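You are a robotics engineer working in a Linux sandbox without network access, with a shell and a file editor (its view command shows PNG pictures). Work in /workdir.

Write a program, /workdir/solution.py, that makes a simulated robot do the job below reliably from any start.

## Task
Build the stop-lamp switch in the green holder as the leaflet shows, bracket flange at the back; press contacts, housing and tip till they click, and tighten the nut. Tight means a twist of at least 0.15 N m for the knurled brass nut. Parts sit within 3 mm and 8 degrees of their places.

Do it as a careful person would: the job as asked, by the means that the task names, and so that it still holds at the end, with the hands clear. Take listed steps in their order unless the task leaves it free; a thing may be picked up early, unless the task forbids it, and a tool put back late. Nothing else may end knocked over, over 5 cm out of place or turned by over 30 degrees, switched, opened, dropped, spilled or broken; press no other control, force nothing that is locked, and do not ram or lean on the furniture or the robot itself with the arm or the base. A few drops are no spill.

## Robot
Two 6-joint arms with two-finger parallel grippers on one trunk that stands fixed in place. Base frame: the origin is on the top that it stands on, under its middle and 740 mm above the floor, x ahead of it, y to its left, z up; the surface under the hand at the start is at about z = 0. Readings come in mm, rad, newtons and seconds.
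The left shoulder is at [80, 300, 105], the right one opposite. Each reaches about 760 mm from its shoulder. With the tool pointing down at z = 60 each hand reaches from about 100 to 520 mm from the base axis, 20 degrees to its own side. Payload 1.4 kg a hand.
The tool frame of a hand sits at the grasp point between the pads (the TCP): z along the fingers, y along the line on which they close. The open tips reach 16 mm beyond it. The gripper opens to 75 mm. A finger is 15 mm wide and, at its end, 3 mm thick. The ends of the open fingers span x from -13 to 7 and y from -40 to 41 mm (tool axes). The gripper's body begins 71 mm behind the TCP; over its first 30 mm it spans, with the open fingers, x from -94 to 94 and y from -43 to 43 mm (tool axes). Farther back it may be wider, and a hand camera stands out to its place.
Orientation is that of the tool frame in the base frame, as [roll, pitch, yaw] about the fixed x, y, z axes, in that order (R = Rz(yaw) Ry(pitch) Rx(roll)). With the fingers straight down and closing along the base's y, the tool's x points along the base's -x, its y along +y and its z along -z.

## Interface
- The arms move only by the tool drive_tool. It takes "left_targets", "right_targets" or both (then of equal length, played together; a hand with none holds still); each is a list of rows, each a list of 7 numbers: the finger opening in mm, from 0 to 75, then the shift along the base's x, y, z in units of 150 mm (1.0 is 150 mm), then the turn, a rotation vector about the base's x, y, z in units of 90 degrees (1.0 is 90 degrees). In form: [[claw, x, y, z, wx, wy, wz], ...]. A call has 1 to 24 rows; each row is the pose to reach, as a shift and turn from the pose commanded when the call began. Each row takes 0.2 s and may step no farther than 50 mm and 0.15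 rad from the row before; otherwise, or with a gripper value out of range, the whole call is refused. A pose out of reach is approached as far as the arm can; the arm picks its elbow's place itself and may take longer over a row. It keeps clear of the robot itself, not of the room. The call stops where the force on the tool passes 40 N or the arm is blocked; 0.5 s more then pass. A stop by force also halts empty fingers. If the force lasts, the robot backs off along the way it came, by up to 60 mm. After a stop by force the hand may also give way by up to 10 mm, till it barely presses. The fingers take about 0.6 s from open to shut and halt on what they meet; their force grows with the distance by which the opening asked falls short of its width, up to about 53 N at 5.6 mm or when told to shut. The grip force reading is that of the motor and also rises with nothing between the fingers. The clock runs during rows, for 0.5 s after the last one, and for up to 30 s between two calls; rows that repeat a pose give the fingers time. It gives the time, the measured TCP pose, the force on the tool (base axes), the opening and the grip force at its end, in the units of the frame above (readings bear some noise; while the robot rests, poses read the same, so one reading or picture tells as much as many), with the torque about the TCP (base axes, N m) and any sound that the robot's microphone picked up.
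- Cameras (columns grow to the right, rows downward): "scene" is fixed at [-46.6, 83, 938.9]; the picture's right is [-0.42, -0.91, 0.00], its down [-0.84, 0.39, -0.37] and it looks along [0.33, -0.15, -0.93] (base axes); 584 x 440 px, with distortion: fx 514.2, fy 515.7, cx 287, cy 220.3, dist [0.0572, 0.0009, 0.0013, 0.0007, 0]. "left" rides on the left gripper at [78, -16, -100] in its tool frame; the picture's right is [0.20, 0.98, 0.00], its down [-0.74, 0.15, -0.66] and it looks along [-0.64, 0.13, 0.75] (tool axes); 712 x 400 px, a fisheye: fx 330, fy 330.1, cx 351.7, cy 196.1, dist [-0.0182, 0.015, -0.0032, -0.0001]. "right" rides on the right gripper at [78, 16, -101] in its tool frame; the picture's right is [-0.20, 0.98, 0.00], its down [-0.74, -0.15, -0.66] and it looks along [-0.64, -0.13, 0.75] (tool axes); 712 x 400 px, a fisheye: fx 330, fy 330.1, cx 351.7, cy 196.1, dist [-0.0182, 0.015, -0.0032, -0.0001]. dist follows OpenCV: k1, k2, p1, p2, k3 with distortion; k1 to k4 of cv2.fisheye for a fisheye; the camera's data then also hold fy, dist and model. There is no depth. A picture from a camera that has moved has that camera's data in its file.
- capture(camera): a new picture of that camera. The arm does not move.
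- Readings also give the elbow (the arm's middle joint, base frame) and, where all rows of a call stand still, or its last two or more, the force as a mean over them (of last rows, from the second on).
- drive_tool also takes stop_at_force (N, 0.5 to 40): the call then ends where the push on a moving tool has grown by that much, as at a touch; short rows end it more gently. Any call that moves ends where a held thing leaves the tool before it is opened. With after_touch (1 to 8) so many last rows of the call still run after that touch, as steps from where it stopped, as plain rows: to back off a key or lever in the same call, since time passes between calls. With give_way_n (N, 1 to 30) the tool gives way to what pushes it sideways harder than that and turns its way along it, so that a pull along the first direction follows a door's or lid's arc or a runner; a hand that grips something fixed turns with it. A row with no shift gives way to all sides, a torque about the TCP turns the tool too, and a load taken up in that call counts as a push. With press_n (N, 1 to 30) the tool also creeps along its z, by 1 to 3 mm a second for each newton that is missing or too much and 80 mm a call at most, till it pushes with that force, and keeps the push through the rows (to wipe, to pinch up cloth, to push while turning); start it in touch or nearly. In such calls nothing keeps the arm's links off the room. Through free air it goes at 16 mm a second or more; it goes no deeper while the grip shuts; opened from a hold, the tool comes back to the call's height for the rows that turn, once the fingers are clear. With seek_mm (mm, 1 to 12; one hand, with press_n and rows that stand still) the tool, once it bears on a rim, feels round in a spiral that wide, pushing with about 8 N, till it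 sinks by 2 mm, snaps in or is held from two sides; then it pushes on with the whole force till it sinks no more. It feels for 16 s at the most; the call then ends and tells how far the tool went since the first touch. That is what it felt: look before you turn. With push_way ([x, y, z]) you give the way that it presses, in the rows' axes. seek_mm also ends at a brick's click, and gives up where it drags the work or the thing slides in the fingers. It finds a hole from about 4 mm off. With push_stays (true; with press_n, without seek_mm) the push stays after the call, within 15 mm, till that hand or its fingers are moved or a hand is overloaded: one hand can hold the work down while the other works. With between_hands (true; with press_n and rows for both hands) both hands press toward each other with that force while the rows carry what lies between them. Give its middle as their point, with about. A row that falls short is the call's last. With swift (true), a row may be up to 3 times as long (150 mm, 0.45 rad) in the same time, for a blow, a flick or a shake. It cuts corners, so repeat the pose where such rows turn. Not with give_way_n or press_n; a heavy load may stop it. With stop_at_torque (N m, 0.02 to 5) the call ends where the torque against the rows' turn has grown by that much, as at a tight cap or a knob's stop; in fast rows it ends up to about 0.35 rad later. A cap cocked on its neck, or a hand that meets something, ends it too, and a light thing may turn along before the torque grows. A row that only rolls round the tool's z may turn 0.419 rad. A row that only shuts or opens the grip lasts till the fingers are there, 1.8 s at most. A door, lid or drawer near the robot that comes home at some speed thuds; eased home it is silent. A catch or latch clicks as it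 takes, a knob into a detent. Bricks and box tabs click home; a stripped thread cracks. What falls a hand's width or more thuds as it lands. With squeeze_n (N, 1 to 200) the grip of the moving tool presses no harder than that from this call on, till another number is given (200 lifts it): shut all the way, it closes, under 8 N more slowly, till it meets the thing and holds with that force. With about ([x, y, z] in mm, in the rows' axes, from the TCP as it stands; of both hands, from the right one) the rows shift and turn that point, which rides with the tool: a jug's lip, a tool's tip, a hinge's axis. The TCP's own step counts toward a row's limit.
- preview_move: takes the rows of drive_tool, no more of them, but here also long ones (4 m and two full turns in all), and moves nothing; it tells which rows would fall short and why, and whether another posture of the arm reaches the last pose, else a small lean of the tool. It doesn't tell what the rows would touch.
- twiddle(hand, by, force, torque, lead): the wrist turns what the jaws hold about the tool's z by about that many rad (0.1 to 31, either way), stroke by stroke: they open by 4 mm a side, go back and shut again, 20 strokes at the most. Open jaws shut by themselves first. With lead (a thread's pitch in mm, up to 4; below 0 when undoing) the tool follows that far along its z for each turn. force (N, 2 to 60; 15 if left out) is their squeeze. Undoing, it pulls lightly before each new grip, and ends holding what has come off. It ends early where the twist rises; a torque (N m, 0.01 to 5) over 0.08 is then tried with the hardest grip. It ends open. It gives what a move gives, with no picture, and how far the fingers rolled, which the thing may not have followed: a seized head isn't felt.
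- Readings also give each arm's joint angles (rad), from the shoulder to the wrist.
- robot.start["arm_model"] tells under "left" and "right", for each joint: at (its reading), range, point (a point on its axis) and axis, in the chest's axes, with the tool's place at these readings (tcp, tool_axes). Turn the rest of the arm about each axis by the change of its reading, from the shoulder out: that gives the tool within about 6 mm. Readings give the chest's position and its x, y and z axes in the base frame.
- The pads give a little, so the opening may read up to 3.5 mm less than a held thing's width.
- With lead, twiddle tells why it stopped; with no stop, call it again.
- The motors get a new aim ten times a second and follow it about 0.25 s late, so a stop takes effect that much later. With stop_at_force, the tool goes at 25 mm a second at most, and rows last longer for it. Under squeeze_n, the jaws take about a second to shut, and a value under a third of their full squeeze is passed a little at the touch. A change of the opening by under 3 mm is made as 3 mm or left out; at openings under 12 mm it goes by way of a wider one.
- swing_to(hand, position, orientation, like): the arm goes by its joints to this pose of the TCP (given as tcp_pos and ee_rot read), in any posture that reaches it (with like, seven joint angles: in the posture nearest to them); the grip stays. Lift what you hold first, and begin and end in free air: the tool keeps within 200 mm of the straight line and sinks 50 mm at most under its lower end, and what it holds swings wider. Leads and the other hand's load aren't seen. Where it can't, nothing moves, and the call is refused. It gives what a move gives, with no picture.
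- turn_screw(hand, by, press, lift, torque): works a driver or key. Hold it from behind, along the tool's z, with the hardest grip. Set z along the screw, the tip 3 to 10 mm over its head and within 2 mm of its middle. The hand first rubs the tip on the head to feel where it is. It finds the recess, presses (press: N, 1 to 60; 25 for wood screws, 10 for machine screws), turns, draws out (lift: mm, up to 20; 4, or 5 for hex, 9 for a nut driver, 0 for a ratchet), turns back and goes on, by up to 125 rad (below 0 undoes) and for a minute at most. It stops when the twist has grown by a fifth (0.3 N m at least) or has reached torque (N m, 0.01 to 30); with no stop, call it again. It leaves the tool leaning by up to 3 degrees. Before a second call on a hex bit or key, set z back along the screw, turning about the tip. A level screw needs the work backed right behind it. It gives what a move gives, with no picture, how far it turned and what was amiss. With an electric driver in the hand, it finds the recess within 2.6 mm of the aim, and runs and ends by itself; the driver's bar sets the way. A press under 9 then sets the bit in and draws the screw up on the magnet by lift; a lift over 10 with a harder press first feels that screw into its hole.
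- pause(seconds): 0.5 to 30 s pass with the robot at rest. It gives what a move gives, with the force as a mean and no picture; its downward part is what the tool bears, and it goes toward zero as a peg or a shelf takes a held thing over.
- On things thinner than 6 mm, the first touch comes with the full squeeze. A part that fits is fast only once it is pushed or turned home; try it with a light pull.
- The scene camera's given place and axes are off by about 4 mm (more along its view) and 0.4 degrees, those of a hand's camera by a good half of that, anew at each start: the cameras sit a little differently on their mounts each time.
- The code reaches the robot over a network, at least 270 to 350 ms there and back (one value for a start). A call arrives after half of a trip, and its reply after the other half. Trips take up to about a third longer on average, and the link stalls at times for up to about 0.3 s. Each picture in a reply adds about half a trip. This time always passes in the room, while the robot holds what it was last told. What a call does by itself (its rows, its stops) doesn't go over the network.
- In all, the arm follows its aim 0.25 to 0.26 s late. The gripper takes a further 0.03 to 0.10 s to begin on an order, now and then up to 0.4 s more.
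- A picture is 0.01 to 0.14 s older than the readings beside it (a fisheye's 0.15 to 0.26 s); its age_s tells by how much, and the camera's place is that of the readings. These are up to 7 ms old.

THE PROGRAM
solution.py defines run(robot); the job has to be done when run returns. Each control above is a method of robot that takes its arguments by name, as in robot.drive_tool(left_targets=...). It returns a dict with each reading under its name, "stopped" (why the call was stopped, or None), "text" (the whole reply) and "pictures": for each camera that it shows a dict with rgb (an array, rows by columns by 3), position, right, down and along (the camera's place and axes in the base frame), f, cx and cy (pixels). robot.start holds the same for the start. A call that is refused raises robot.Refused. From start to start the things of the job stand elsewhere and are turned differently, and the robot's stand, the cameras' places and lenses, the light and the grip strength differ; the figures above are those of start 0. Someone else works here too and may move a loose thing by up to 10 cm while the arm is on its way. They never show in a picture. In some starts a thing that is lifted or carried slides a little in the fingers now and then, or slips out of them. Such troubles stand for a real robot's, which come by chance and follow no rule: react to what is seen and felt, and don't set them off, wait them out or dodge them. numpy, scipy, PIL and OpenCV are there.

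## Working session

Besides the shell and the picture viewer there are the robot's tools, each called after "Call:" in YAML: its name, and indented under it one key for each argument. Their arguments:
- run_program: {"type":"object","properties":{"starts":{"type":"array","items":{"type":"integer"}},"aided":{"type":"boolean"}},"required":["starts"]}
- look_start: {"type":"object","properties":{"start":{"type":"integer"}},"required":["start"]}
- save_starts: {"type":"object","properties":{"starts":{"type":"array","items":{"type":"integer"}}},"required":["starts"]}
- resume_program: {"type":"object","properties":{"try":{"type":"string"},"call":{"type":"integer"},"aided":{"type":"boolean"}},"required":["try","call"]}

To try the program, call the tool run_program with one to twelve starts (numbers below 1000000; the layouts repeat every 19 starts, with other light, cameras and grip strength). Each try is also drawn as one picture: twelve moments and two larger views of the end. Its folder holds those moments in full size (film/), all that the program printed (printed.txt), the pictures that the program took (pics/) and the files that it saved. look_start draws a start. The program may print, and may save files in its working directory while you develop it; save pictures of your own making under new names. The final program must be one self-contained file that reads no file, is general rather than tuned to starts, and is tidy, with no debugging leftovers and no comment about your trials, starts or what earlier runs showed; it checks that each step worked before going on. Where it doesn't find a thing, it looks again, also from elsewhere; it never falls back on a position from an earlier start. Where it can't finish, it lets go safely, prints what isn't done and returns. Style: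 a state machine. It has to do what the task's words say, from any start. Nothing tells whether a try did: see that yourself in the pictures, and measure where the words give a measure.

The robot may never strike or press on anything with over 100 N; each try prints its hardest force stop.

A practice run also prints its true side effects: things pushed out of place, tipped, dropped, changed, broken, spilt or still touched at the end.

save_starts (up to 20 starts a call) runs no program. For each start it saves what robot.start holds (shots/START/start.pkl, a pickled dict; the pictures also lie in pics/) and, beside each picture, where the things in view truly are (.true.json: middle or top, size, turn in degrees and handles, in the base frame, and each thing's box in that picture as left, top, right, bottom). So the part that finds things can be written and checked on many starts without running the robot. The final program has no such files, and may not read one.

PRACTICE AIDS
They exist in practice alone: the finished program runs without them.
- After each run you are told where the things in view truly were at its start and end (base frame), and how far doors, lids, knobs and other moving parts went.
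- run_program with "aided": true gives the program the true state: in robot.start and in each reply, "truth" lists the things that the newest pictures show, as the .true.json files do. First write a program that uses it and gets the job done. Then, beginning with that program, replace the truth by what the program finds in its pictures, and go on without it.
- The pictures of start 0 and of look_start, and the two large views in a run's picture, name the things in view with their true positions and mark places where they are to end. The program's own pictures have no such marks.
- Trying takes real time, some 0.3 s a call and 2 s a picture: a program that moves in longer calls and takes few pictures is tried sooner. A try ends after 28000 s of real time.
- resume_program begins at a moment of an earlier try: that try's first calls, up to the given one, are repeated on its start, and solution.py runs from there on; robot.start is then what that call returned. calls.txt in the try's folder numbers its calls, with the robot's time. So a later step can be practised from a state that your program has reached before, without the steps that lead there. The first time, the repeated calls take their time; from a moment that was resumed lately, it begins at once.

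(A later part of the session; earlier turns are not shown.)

View /workdir/runs/045_start112/film.png

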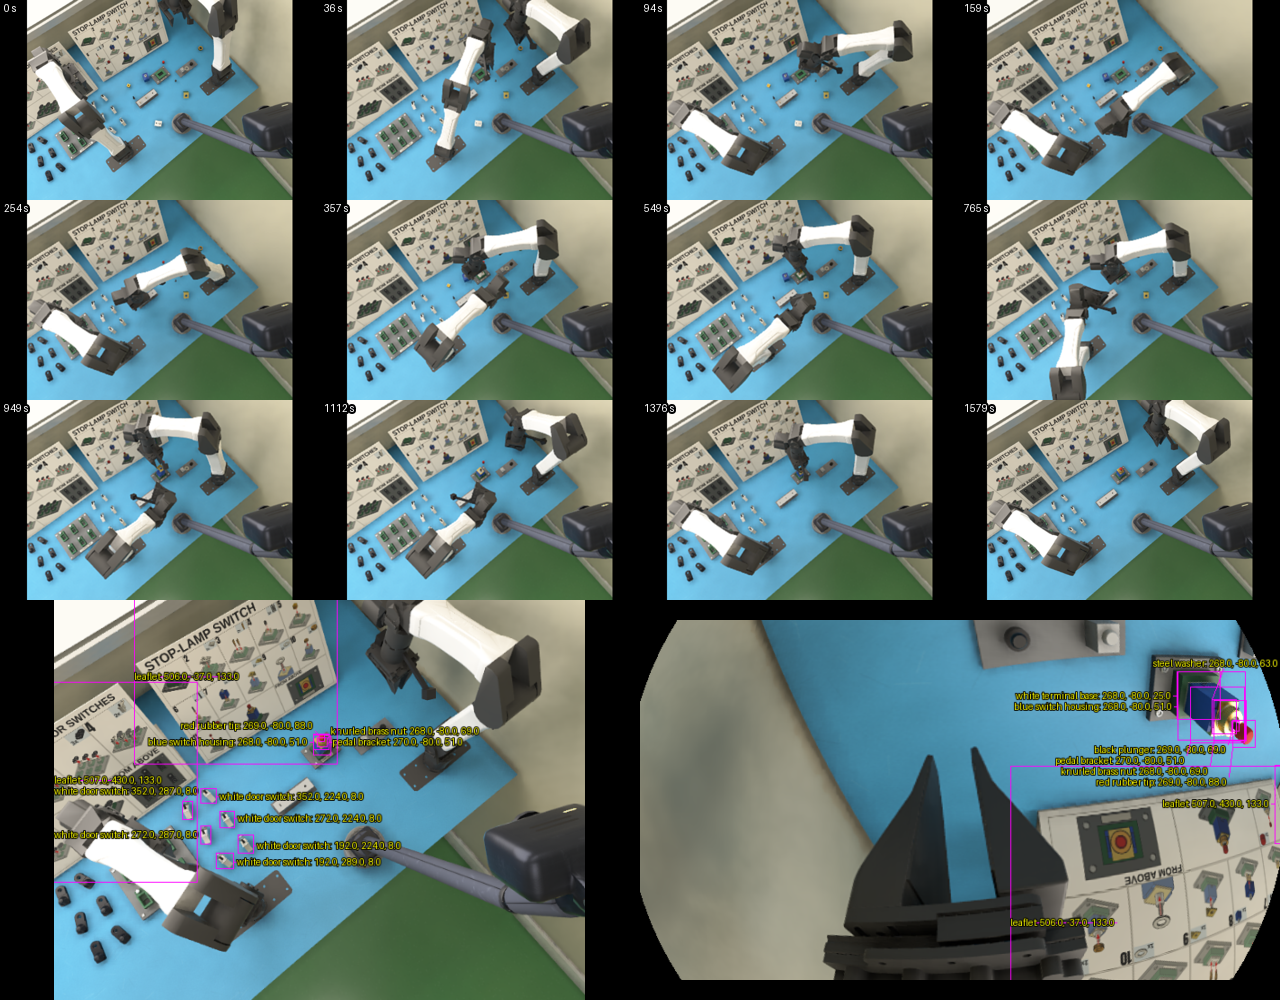

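```bash
cd /workdir && ls runs/045_start112 runs/045_start112/film
```

```text
runs/045_start112:
calls.txt
film
film.png
pics
printed.txt
solution.py

runs/045_start112/film:
00_0s.png
01_36s.png
02_94s.png
03_159s.png
04_254s.png
05_357s.png
06_549s.png
07_765s.png
08_949s.png
09_1112s.png
10_1376s.png
11_1579s.png
```

```bash
cd /workdir && sed -n 1,60p solution.py; grep -n -i "# \|trial\|debug\|open(\|pickle\|start[s ]" solution.py | grep -v "^.*# ----" | cut -c1-170 | head -50
```

```text
"""Builds the stop-lamp switch in the green holder, step by step as on the leaflet.

The right hand assembles. The left hand is a second eye and fetches parts that lie too far
left. The arms' readings are some degrees off, so every pose that matters is measured by
fitting edge models of the fixtures, the parts and the fingers to the hand cameras' pictures.
Lengths are in mm, angles in rad, and poses are 4 x 4 matrices in the base frame.
"""
import functools
import itertools

import cv2
import numpy as np
from scipy.spatial import ConvexHull, cKDTree
from scipy.spatial.distance import cdist
from scipy.spatial.transform import Rotation

DEG = np.pi / 180
X, Y, Z = np.eye(3)


# ---------------------------------------------------------------------------- rigid poses

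def turn(vector):
    return cv2.Rodrigues(np.asarray(vector, float))[0]


def rotvec(matrix):
    return Rotation.from_matrix(matrix[:3, :3]).as_rotvec()


def pose(position=(0, 0, 0), rotation=None):
    result = np.eye(4)
    result[:3, 3] = position
    if rotation is not None:
        result[:3, :3] = rotation
    return result


def spun(axis, angle):
    return pose(rotation=turn(np.asarray(axis, float) * angle))


def inverse(t):
    return pose(-t[:3, :3].T @ t[:3, 3], t[:3, :3].T)


def carry(t, points):
    return np.asarray(points, float) @ t[:3, :3].T + t[:3, 3]


def shifted(t, shift):
    return pose(t[:3, 3] + shift, t[:3, :3])


def nudged(t, step):
    """The pose shifted by step[:3] and turned about its own origin by step[3:]."""
    return pose(t[:3, 3] + step[:3], turn(step[3:]) @ t[:3, :3])


def gap(t, reference):
208:    def first_hits(self, starts, end, grow):
210:        result = np.full(len(starts), np.inf)
211:        columns = np.vstack([np.transpose(starts), np.ones(len(starts))])
483:    return solve_pose(start, start if prior is None else prior, firmness, gather, reaches)
602:            for start in (prior, nudged(prior, spread @ best[0]))]
933:# Grips that cost this much serve only to fetch a part from a tight place, as the housing by its neck.
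997:        """Joint angles from the arm's build, good enough to start from."""
1147:        starts = [shifted(self.mount, depth * ray + [0, y, z])
1149:        fit = max((solve_pose(start, self.mount, stiffness(5, 0.003), gather, WIDE) for start in starts),
1559:        start = arm.joints if start is None else start
1642:        start = pose(view.at_height(pixel + shift, 0), turn(Z * yaw))
1878:    for _, start in sorted(tries, key=lambda t: -t[0])[:14]:
2844:        for start in [old] + [old @ double for double in kind.doubles]:
```

```bash
cd /workdir && cat src/d_arm.py
```

```text
# ---------------------------------------------------------------------------- arms

JOINTS = [0, 1, 3, 4, 5, 6]
FINGERS_DOWN = np.diag([-1.0, 1, -1])
POSE_WEIGHT = np.array([1, 1, 1, 150, 150, 150])


class Stopped(Exception):
    """The robot ended a move early."""


class Chain:
    """An arm's kinematics, as the robot reads them or with their errors.

    The errors are the joints' zeros, the sag of three joints, the tool's seat and the base's place.
    """

    SPREAD = np.array([0.03] + [0.035] * 5 + [0.008] * 3 + [1.0, 1.0, 2.0] + [0.005] * 3 + [8.0] * 2)

    def __init__(self, start, side):
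        model = start["arm_model"][side]
        chest = np.array(start["chest position"], float).round()
        self.home = np.array(model["at"])[JOINTS]
        self.limits = np.array(model["range"])[JOINTS]
        self.points = np.array(model["point"])[JOINTS] + chest
        self.axes = unit(np.array(model["axis"])[JOINTS])
        self.tool = pose(model["tcp"] + chest,
                         Rotation.from_matrix(np.array(model["tool_axes"]).T).as_matrix())
        self.errors = None

    def links(self, joints):
        """The tool's pose, and each joint's axis and a point on it."""
        rotation, shift, axes, points = np.eye(3), np.zeros(3), [], []
        for axis, point, angle in zip(self.axes, self.points, joints - self.home):
            axes.append(rotation @ axis)
            points.append(rotation @ point + shift)
            rotation = rotation @ turn(axis * angle)
            shift = points[-1] - rotation @ point
        return pose(shift, rotation) @ self.tool, np.array(axes), np.array(points)

    def plain(self, joints):
        tool, axes, points = self.links(joints)
        return tool, np.vstack([np.cross(axes, tool[:3, 3] - points).T, axes.T])

    def actual(self, joints):
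        """The angles at which the joints truly stand."""
        sag = self.errors[6:9] * self.plain(joints)[1][2, 1:4] / 300
        return joints + self.errors[:6] + np.r_[0, sag, 0, 0]

    def forward(self, joints):
        """The tool's pose and its Jacobian."""
        if self.errors is None:
            return self.plain(joints)
        tool, jacobian = self.plain(self.actual(joints))
        tool = tool @ pose(self.errors[9:12], turn(self.errors[12:15]))
        return shifted(tool, np.r_[self.errors[15:], 0]), jacobian

    def guess(self, tool):
        """Joint angles from the arm's build, good enough to start from."""
        base, shoulder, elbow, wrist, cross, flange = self.points
        centre = np.r_[flange[:2], cross[2]]
        aim = carry(tool @ inverse(self.tool), centre) - base
        swing = heading(aim)
        local = turn(-Z * swing) @ tool[:3, :3] @ self.tool[:3, :3].T
        pitch = np.arctan2(local[0, 2], local[2, 2])
        roll, spin = -np.arcsin(np.clip(local[1, 2], -1, 1)), np.arctan2(local[1, 0], local[1, 1])
        aim = np.array([norm(aim[:2]), 0, aim[2]]) + base - shoulder - turn(Y * pitch) @ (centre - wrist)
        aim, upper, fore = aim[::2], (elbow - shoulder)[::2], (wrist - elbow)[::2]
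        a, b = norm(upper), norm(fore)
        bend = np.arccos(np.clip((aim @ aim - a * a - b * b) / (2 * a * b), -1, 1))
        first = heading(upper) - heading(aim) - np.arctan2(b * np.sin(bend), a + b * np.cos(bend))
        second = bend - heading(upper) + heading(fore)
        signs = np.sign((self.axes * [Z, Y, Y, Y, X, Z]).sum(axis=1))
        return self.home + signs * [swing, first, second, wrap(pitch - first - second), roll, spin]

    def solve(self, tool, joints=None):
        """The joint angles for a tool pose, limits aside; None where there are none."""
        joints = self.guess(tool) if joints is None else joints
        for _ in range(10):
            reached, jacobian = self.forward(joints)
            miss = gap(tool, reached) * POSE_WEIGHT
            if np.abs(miss).max() < 0.02:
                return joints
            weighted = jacobian * POSE_WEIGHT[:, None]
            step = np.linalg.solve(weighted.T @ weighted + 4 * np.eye(6), weighted.T @ miss)
            joints = joints + step * min(1, 0.4 / np.abs(step).max())
        return None

    def room(self, joints):
        """How far the joints are from their nearest limit."""
        if joints is None:
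            return -1.0
        return float(min((joints - self.limits[:, 0]).min(), (self.limits[:, 1] - joints).min()))


class Arm:
    """One arm: where its hand truly is, what it was last told, and its moves."""

    FRICTION = np.array([1, 4, 2.5, 6.5, 7.5, 8]) * 1e-3
    MOST_LAG = np.array([25, 35, 40, 45, 40, 45]) * 1e-3
    JOINT_STIFFNESS = np.array([300, 420, 280, 15, 15, 15]) * 1e3
    READ_NOISE = 1.5e-3
    MARGIN = 0.04
    LEAST_BEND = 0.7

    def __init__(self, robot, side):
        self.robot, self.side, self.reply = robot, side, robot.start
        self.sign = 1 if side == "right" else -1
        self.told, self.true = Chain(robot.start, side), Chain(robot.start, side)
        self.true.errors = np.zeros(len(Chain.SPREAD))
        self.true.limits[2, 0] = self.LEAST_BEND
        self.base = self.told.points[0]
        self.palm = palm_shape(self.sign)
        lens = np.array([[-0.2031, -0.7385, -0.643], [0.9792, -0.1533, -0.1332], [0, -0.6565, 0.7543]])
        if side == "left":
            lens = np.diag([1, -1, 1]) @ lens @ np.diag([-1, 1, 1])
        self.mount = pose([78.2, 16.2 * self.sign, -98.5], Rotation.from_matrix(lens).as_matrix())
        self.read = self.told.home.copy()
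        self.command = self.read.copy()
        self.bias, self.way, self.jitter = np.zeros((3, 6))
        self.grip, self.opening = 75.0, 75.0
        self.sightings, self.sounds = [], ""

    @property
    def joints(self):
        return self.read + self.bias

    @property
    def tool(self):
        return self.true.forward(self.joints)[0]

    @property
    def force(self):
        return np.array(self.reply[self.side + "_contact_force"], float)

    @property
    def twist(self):
        """The torque about the vertical that the tool meets."""
        return float(self.reply[self.side + "_wrist_torque"][2])

    def solids(self, tool=None, opening=None):
        tool = self.tool if tool is None else tool
        places = finger_places(self.opening if opening is None else opening)
        return [(FINGER, tool @ place) for place in places] + [(self.palm, tool)]

    def balls(self, joints):
        """Centres of the balls, with BALL_RADII, that cover the links from the shoulder to the wrist."""
        _, axes, points = self.true.links(self.true.actual(joints))
        shoulder, elbow, wrist, cross, flange = points[1:] + np.r_[self.true.errors[15:], 0]
        ahead = unit(wrist - elbow)
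        crest = elbow + 30 * ahead + 55 * np.cross(ahead, axes[2])
        shares = np.linspace(0, 1, 6)[:, None]
        return np.vstack([shoulder + shares * (elbow - shoulder), crest + shares * (wrist - crest),
                          cross, cross - 36 * self.sign * axes[4], flange])

    def own_gap(self, joints):
        """How far the palm and the camera keep from the upper arm; the robot goes by its readings in this."""
        tool, _, points = self.told.links(joints)
        balls = points[1] + np.linspace(0, 0.8, 5)[:, None] * (points[2] - points[1])
        return (cdist(carry(tool, self.palm.skin(18)), balls) - BALL_RADII[:5]).min() + 2

    def reach(self, tool, joints=None):
        """The joint angles that truly bring the tool to a pose, or None."""
        if joints is None and self.true.room(self.true.guess(tool)) < -0.2:
            return None
        joints = self.true.solve(tool, joints)
        return joints if self.true.room(joints) > self.MARGIN else None

    def attitude(self, point, spin, lean=0.0, tilt=0.0):
        """A tool orientation, told against the line from the arm's base to a point."""
        return (turn(Z * heading(point - self.base)) @ turn(-Y * lean) @ turn(X * tilt)
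                @ turn(Z * spin) @ FINGERS_DOWN)

    # ------------------------------------------------------------------------ seeing

    def take(self, reply):
        self.reply = reply
        self.sounds += str(reply.get("heard") or "")
        self.opening = float(reply[self.side + "_opening"])
        angles = np.array(reply[self.side + "_joint angles"], float)[JOINTS]
        tool = pose(reply[self.side + "_tcp_pos"],
                    Rotation.from_euler("xyz", reply[self.side + "_ee_rot"]).as_matrix())
        solved = self.told.solve(tool, angles)
        self.read = angles if solved is None else (angles + solved) / 2
        return reply

    def look(self):
        """A picture from the hand's camera, placed by the calibrated readings."""
        view = View(self.robot.capture(camera=self.side)["pictures"][self.side])
        view.arm, view.joints = self, self.read.copy()
        view.pose = self.tool @ self.mount
        view.hand = self.solids(inverse(self.mount))[:2] + [(CARRIAGE, inverse(self.mount))]
        return view

    def fit_mount(self, views):
        """Finds the camera's seat on the hand from the fingers in (view, opening) pairs."""
        def gather(place, reach, _):
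            terms = []
            for view, opening in views:
                view.pose, view.hand = place, []
                fingers = [(FINGER, at) for at in finger_places(opening)]
                for (_, at), other in zip(fingers, fingers[::-1]):
                    edges = view.seen_edges(FINGER, at, [other])
                    world, offsets, weights, slopes, clear = edge_terms(view, at, *edges, reach)
                    terms.append((world, offsets, weights, -slopes, clear))
            return terms

        ray = unit(TIP * Z - self.mount[:3, 3])
        starts = [shifted(self.mount, depth * ray + [0, y, z])
                  for depth in (-7, 0, 7) for y in (-3, 0, 3) for z in (-4, 0, 4)]
        fit = max((solve_pose(start, self.mount, stiffness(5, 0.003), gather, WIDE) for start in starts),
                  key=lambda fit: fit.agreement)
        self.mount = fit.pose

    def calibrate(self):
        """Fits the chain's errors to all sightings of the fixtures."""
        for robust in (np.inf, 60, 25, 25):
            normal = np.diag(1 / Chain.SPREAD ** 2)
            pull = -normal @ self.true.errors
            for joints, camera, information in self.sightings:
                tool, jacobian = self.true.forward(joints)
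                lever = np.eye(6)
                lever[:3, 3:] = np.cross(np.eye(3), camera[:3, 3] - tool[:3, 3]).T
                slopes = lever @ np.c_[jacobian, jacobian[:, 1:4] * jacobian[2, 1:4] / 300,
                                       np.kron(np.eye(2), tool[:3, :3]), np.eye(6)[:, :2]]
                play = slopes[:, :6] * self.READ_NOISE
                weight = np.linalg.inv(np.linalg.inv(information + stiffness(50, 1)) + play @ play.T
                                       + np.linalg.inv(stiffness(0.15, 0.0005)))
                miss = gap(camera, tool @ self.mount)
                weight = weight / (1 + miss @ weight @ miss / robust)
                normal, pull = normal + slopes.T @ weight @ slopes, pull + slopes.T @ weight @ miss
            self.true.errors = self.true.errors + np.linalg.solve(normal, pull)
        self.bias = np.zeros(6)

    def learn(self, view, information):
        """Takes the hand's pose from a view whose camera was fitted to the fixtures."""
        if all(np.abs(view.joints - sighting[0]).max() > 0.1 for sighting in self.sightings):
            self.sightings.append((view.joints, view.pose, information))
            self.calibrate()
        joints = self.true.solve(view.pose @ inverse(self.mount), self.joints)
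        if joints is not None and np.array_equal(view.joints, self.read):
            self.bias = joints - self.read

    def correct(self, shift):
        """Takes note that the hand is somewhat off the place where it was thought to be."""
        self.bias = self.bias + np.linalg.lstsq(self.true.forward(self.joints)[1], np.r_[shift, 0, 0, 0], rcond=1e-5)[0]

    # ------------------------------------------------------------------------ moving

    def rows(self, commands):
        origin = self.told.plain(self.command)[0]
        steps = [gap(self.told.plain(command)[0], origin) for command in commands]
        return [[float(v) for v in (self.grip, *step[:3] / 150, *step[3:] / (np.pi / 2))] for step in steps]

    def send(self, commands, **options):
        """Plays joint commands as rows; raises Stopped if the robot ends the move early."""
        low, high = self.told.limits[:, 0] + 0.004, self.told.limits[:, 1] - 0.004
        commands = [np.clip(command, low, high) for command in commands]
        for first in range(0, len(commands), 22):
            batch = commands[first:first + 22]
            reply = self.take(self.robot.drive_tool(**{self.side + "_targets": self.rows(batch)}, **options))
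            trace(self, batch)  # dev
            moves, self.command = np.abs(batch[-1] - self.command).max() > 0.01, batch[-1]
            notices = (key for key in reply if "out of reach" in key or ("leant" in key and moves))
            amiss = reply["stopped"] or next(notices, None)
            if amiss:
                self.forget_command()
                raise Stopped(amiss)

    def forget_command(self):
        self.command, self.way, self.jitter = self.read.copy(), np.zeros(6), np.zeros(6)

    def spread(self, commands, pace):
        """Fills in rows between the commands, so that no row is longer than pace."""
        rows, last = [], self.command
        for command in commands:
            moves = np.array([self.told.plain(last + share * (command - last))[1] @ (command - last)
                              for share in (0, 0.5, 1)])
            count = int(np.ceil(max(np.linalg.norm(moves[:, :3], axis=1).max() / pace,
                                    np.linalg.norm(moves[:, 3:], axis=1).max() / 0.13,
                                    np.abs(command - last)[:3].max() / 0.1, 1e-3)))
            rows += [last + (command - last) * (i + 1) / count for i in range(count)]
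            last = command
        return rows

    def travel(self, waypoints, pace=36):
        """Goes through joint waypoints in free air."""
        self.bias, self.jitter = np.zeros((2, 6))
        for a, b in zip([self.command] + waypoints, waypoints):
            self.way = np.where(np.abs(b - a) > 2 * self.FRICTION, np.sign(b - a), self.way)
        rows = self.spread(waypoints, pace)
        self.send(rows + [rows[-1]])
        if (np.abs(self.command - self.read) > self.MOST_LAG).any():
            note("anchor", self.side, ((self.command - self.read) * 1e3).round(1), self.reply["text"][-300:])  # dev
            self.forget_command()

    def line(self, tool, stride):
        """Joint waypoints along the straight line to a pose, as far as it is within reach."""
        waypoints = [self.joints - self.jitter]
        origin = self.true.forward(waypoints[0])[0]
        step = gap(tool, origin)
        count = int(np.ceil(max(norm(step[:3]) / stride, norm(step[3:]) / 0.1, 1e-3)))
        for index in range(count):
            joints = self.true.solve(nudged(origin, step * (index + 1) / count), waypoints[-1])
            if self.true.room(joints) < 0:
                break
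            waypoints.append(joints)
        return waypoints

    def glide(self, tool, trust=0.6, stride=4):
        """Goes straight to a pose near by, leading each joint across its friction where it turns.

        The arm jitters round its aim, so the next move makes up for only a share of the miss.
        """
        waypoints = self.line(tool, stride)
        rows, lead, mark = [], self.command - waypoints[0], waypoints[0]
        for joints in waypoints[1:]:
            moved = ((joints - mark) * self.way > 0) | (np.abs(joints - mark) > 0.2 * self.FRICTION)
            way = np.where(moved, np.sign(joints - mark), self.way)
            lead = lead + (way - self.way) * self.FRICTION
            self.way, mark = way, np.where(moved, joints, mark)
            rows.append(mark + lead)
        if rows:
            rows = self.spread(rows, 45)
            self.send(rows + [rows[-1]])
            self.jitter = (1 - trust) * (self.joints - mark)

    def miss(self, tool, point):
        """How far a point that rides with the tool is from where a tool pose would put it."""
        return carry(tool, point) - carry(self.tool, point)

    def settle(self, tool, tolerance=0.7):
        """Goes to a pose again and again till the fingertips rest close to it; gives their miss."""
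        held_up = 0
        for trust in (0.7, 0.5, 0.5, 0.4, 0.4, 0.4):
            miss = self.miss(tool, TIP * Z)
            held_up = held_up + 1 if miss[2] < -1.6 else 0
            if held_up > 2 or (norm(miss) < tolerance and norm(gap(tool, self.tool)[3:]) < 0.025):
                break
            self.glide(tool, trust)
            tolerance += 0.04
        return self.miss(tool, TIP * Z)

    def lower(self, tool, point, first, last, stride, trust=0.0, slack=2.15):
        """Sinks from one height above a pose to another; False where a point of the tool is held up.

        Misses are made up for only while the tool is still above the pose.
        """
        count, lag = int(np.ceil(max(0, first - last) / stride)), 0.0
        for height in np.linspace(last, first, count + 1)[::-1]:
            aim = shifted(tool, height * Z)
            self.glide(nudged(aim, self.yielding(min(0, 0.8 - lag))), trust * (height > 0.5))
            moved(pose(carry(aim, point)), pose(carry(self.tool, point)), self.force)  # dev
            lag = -self.miss(aim, point)[2]
            if lag + 0.25 * np.clip(self.force[2], 0, 6) > slack:
                return False
        return True

    def draw(self, rise):
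        """Pulls the tool straight up in short steps, for a thing in a slot; False if that holds it back.

        A thing that sticks is eased and pulled again for as long as it comes.
        """
        start, height, eased = self.tool, 0.0, -9.0
        while height > eased + 0.7:
            eased, lag = height, 0.0
            for _ in range(5):
                aim = shifted(start, (height + min(13, 6 + 0.7 * lag)) * Z)
                self.glide(nudged(aim, self.yielding(lag + 1.5)), 0.0)
                moved(aim, self.tool, self.force)  # dev
                height, lag = self.tool[2, 3] - start[2, 3], max(0, aim[2, 3] - self.tool[2, 3])
                if height > rise and lag < 7:
                    return True
            self.glide(shifted(start, (height - 2) * Z), 0.0)
            height = self.tool[2, 3] - start[2, 3]
        return False

    def load(self, force):
        """How far the command must lead the joints for the tool to push with a force."""
        return self.true.forward(self.joints)[1][:3].T @ force / self.JOINT_STIFFNESS

    def yielding(self, lag):
        """How far aside the aim has to lie for a tool that lags below it to pull straight up."""
        give = self.true.forward(self.joints)[1] @ self.load(Z)
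        return give * [1, 1, 0, 1, 1, 1] * lag / give[2]

    def set_grip(self, opening, **options):
        self.grip = float(np.clip(opening, 0, 75))
        self.send([self.command] * 3, **options)
```

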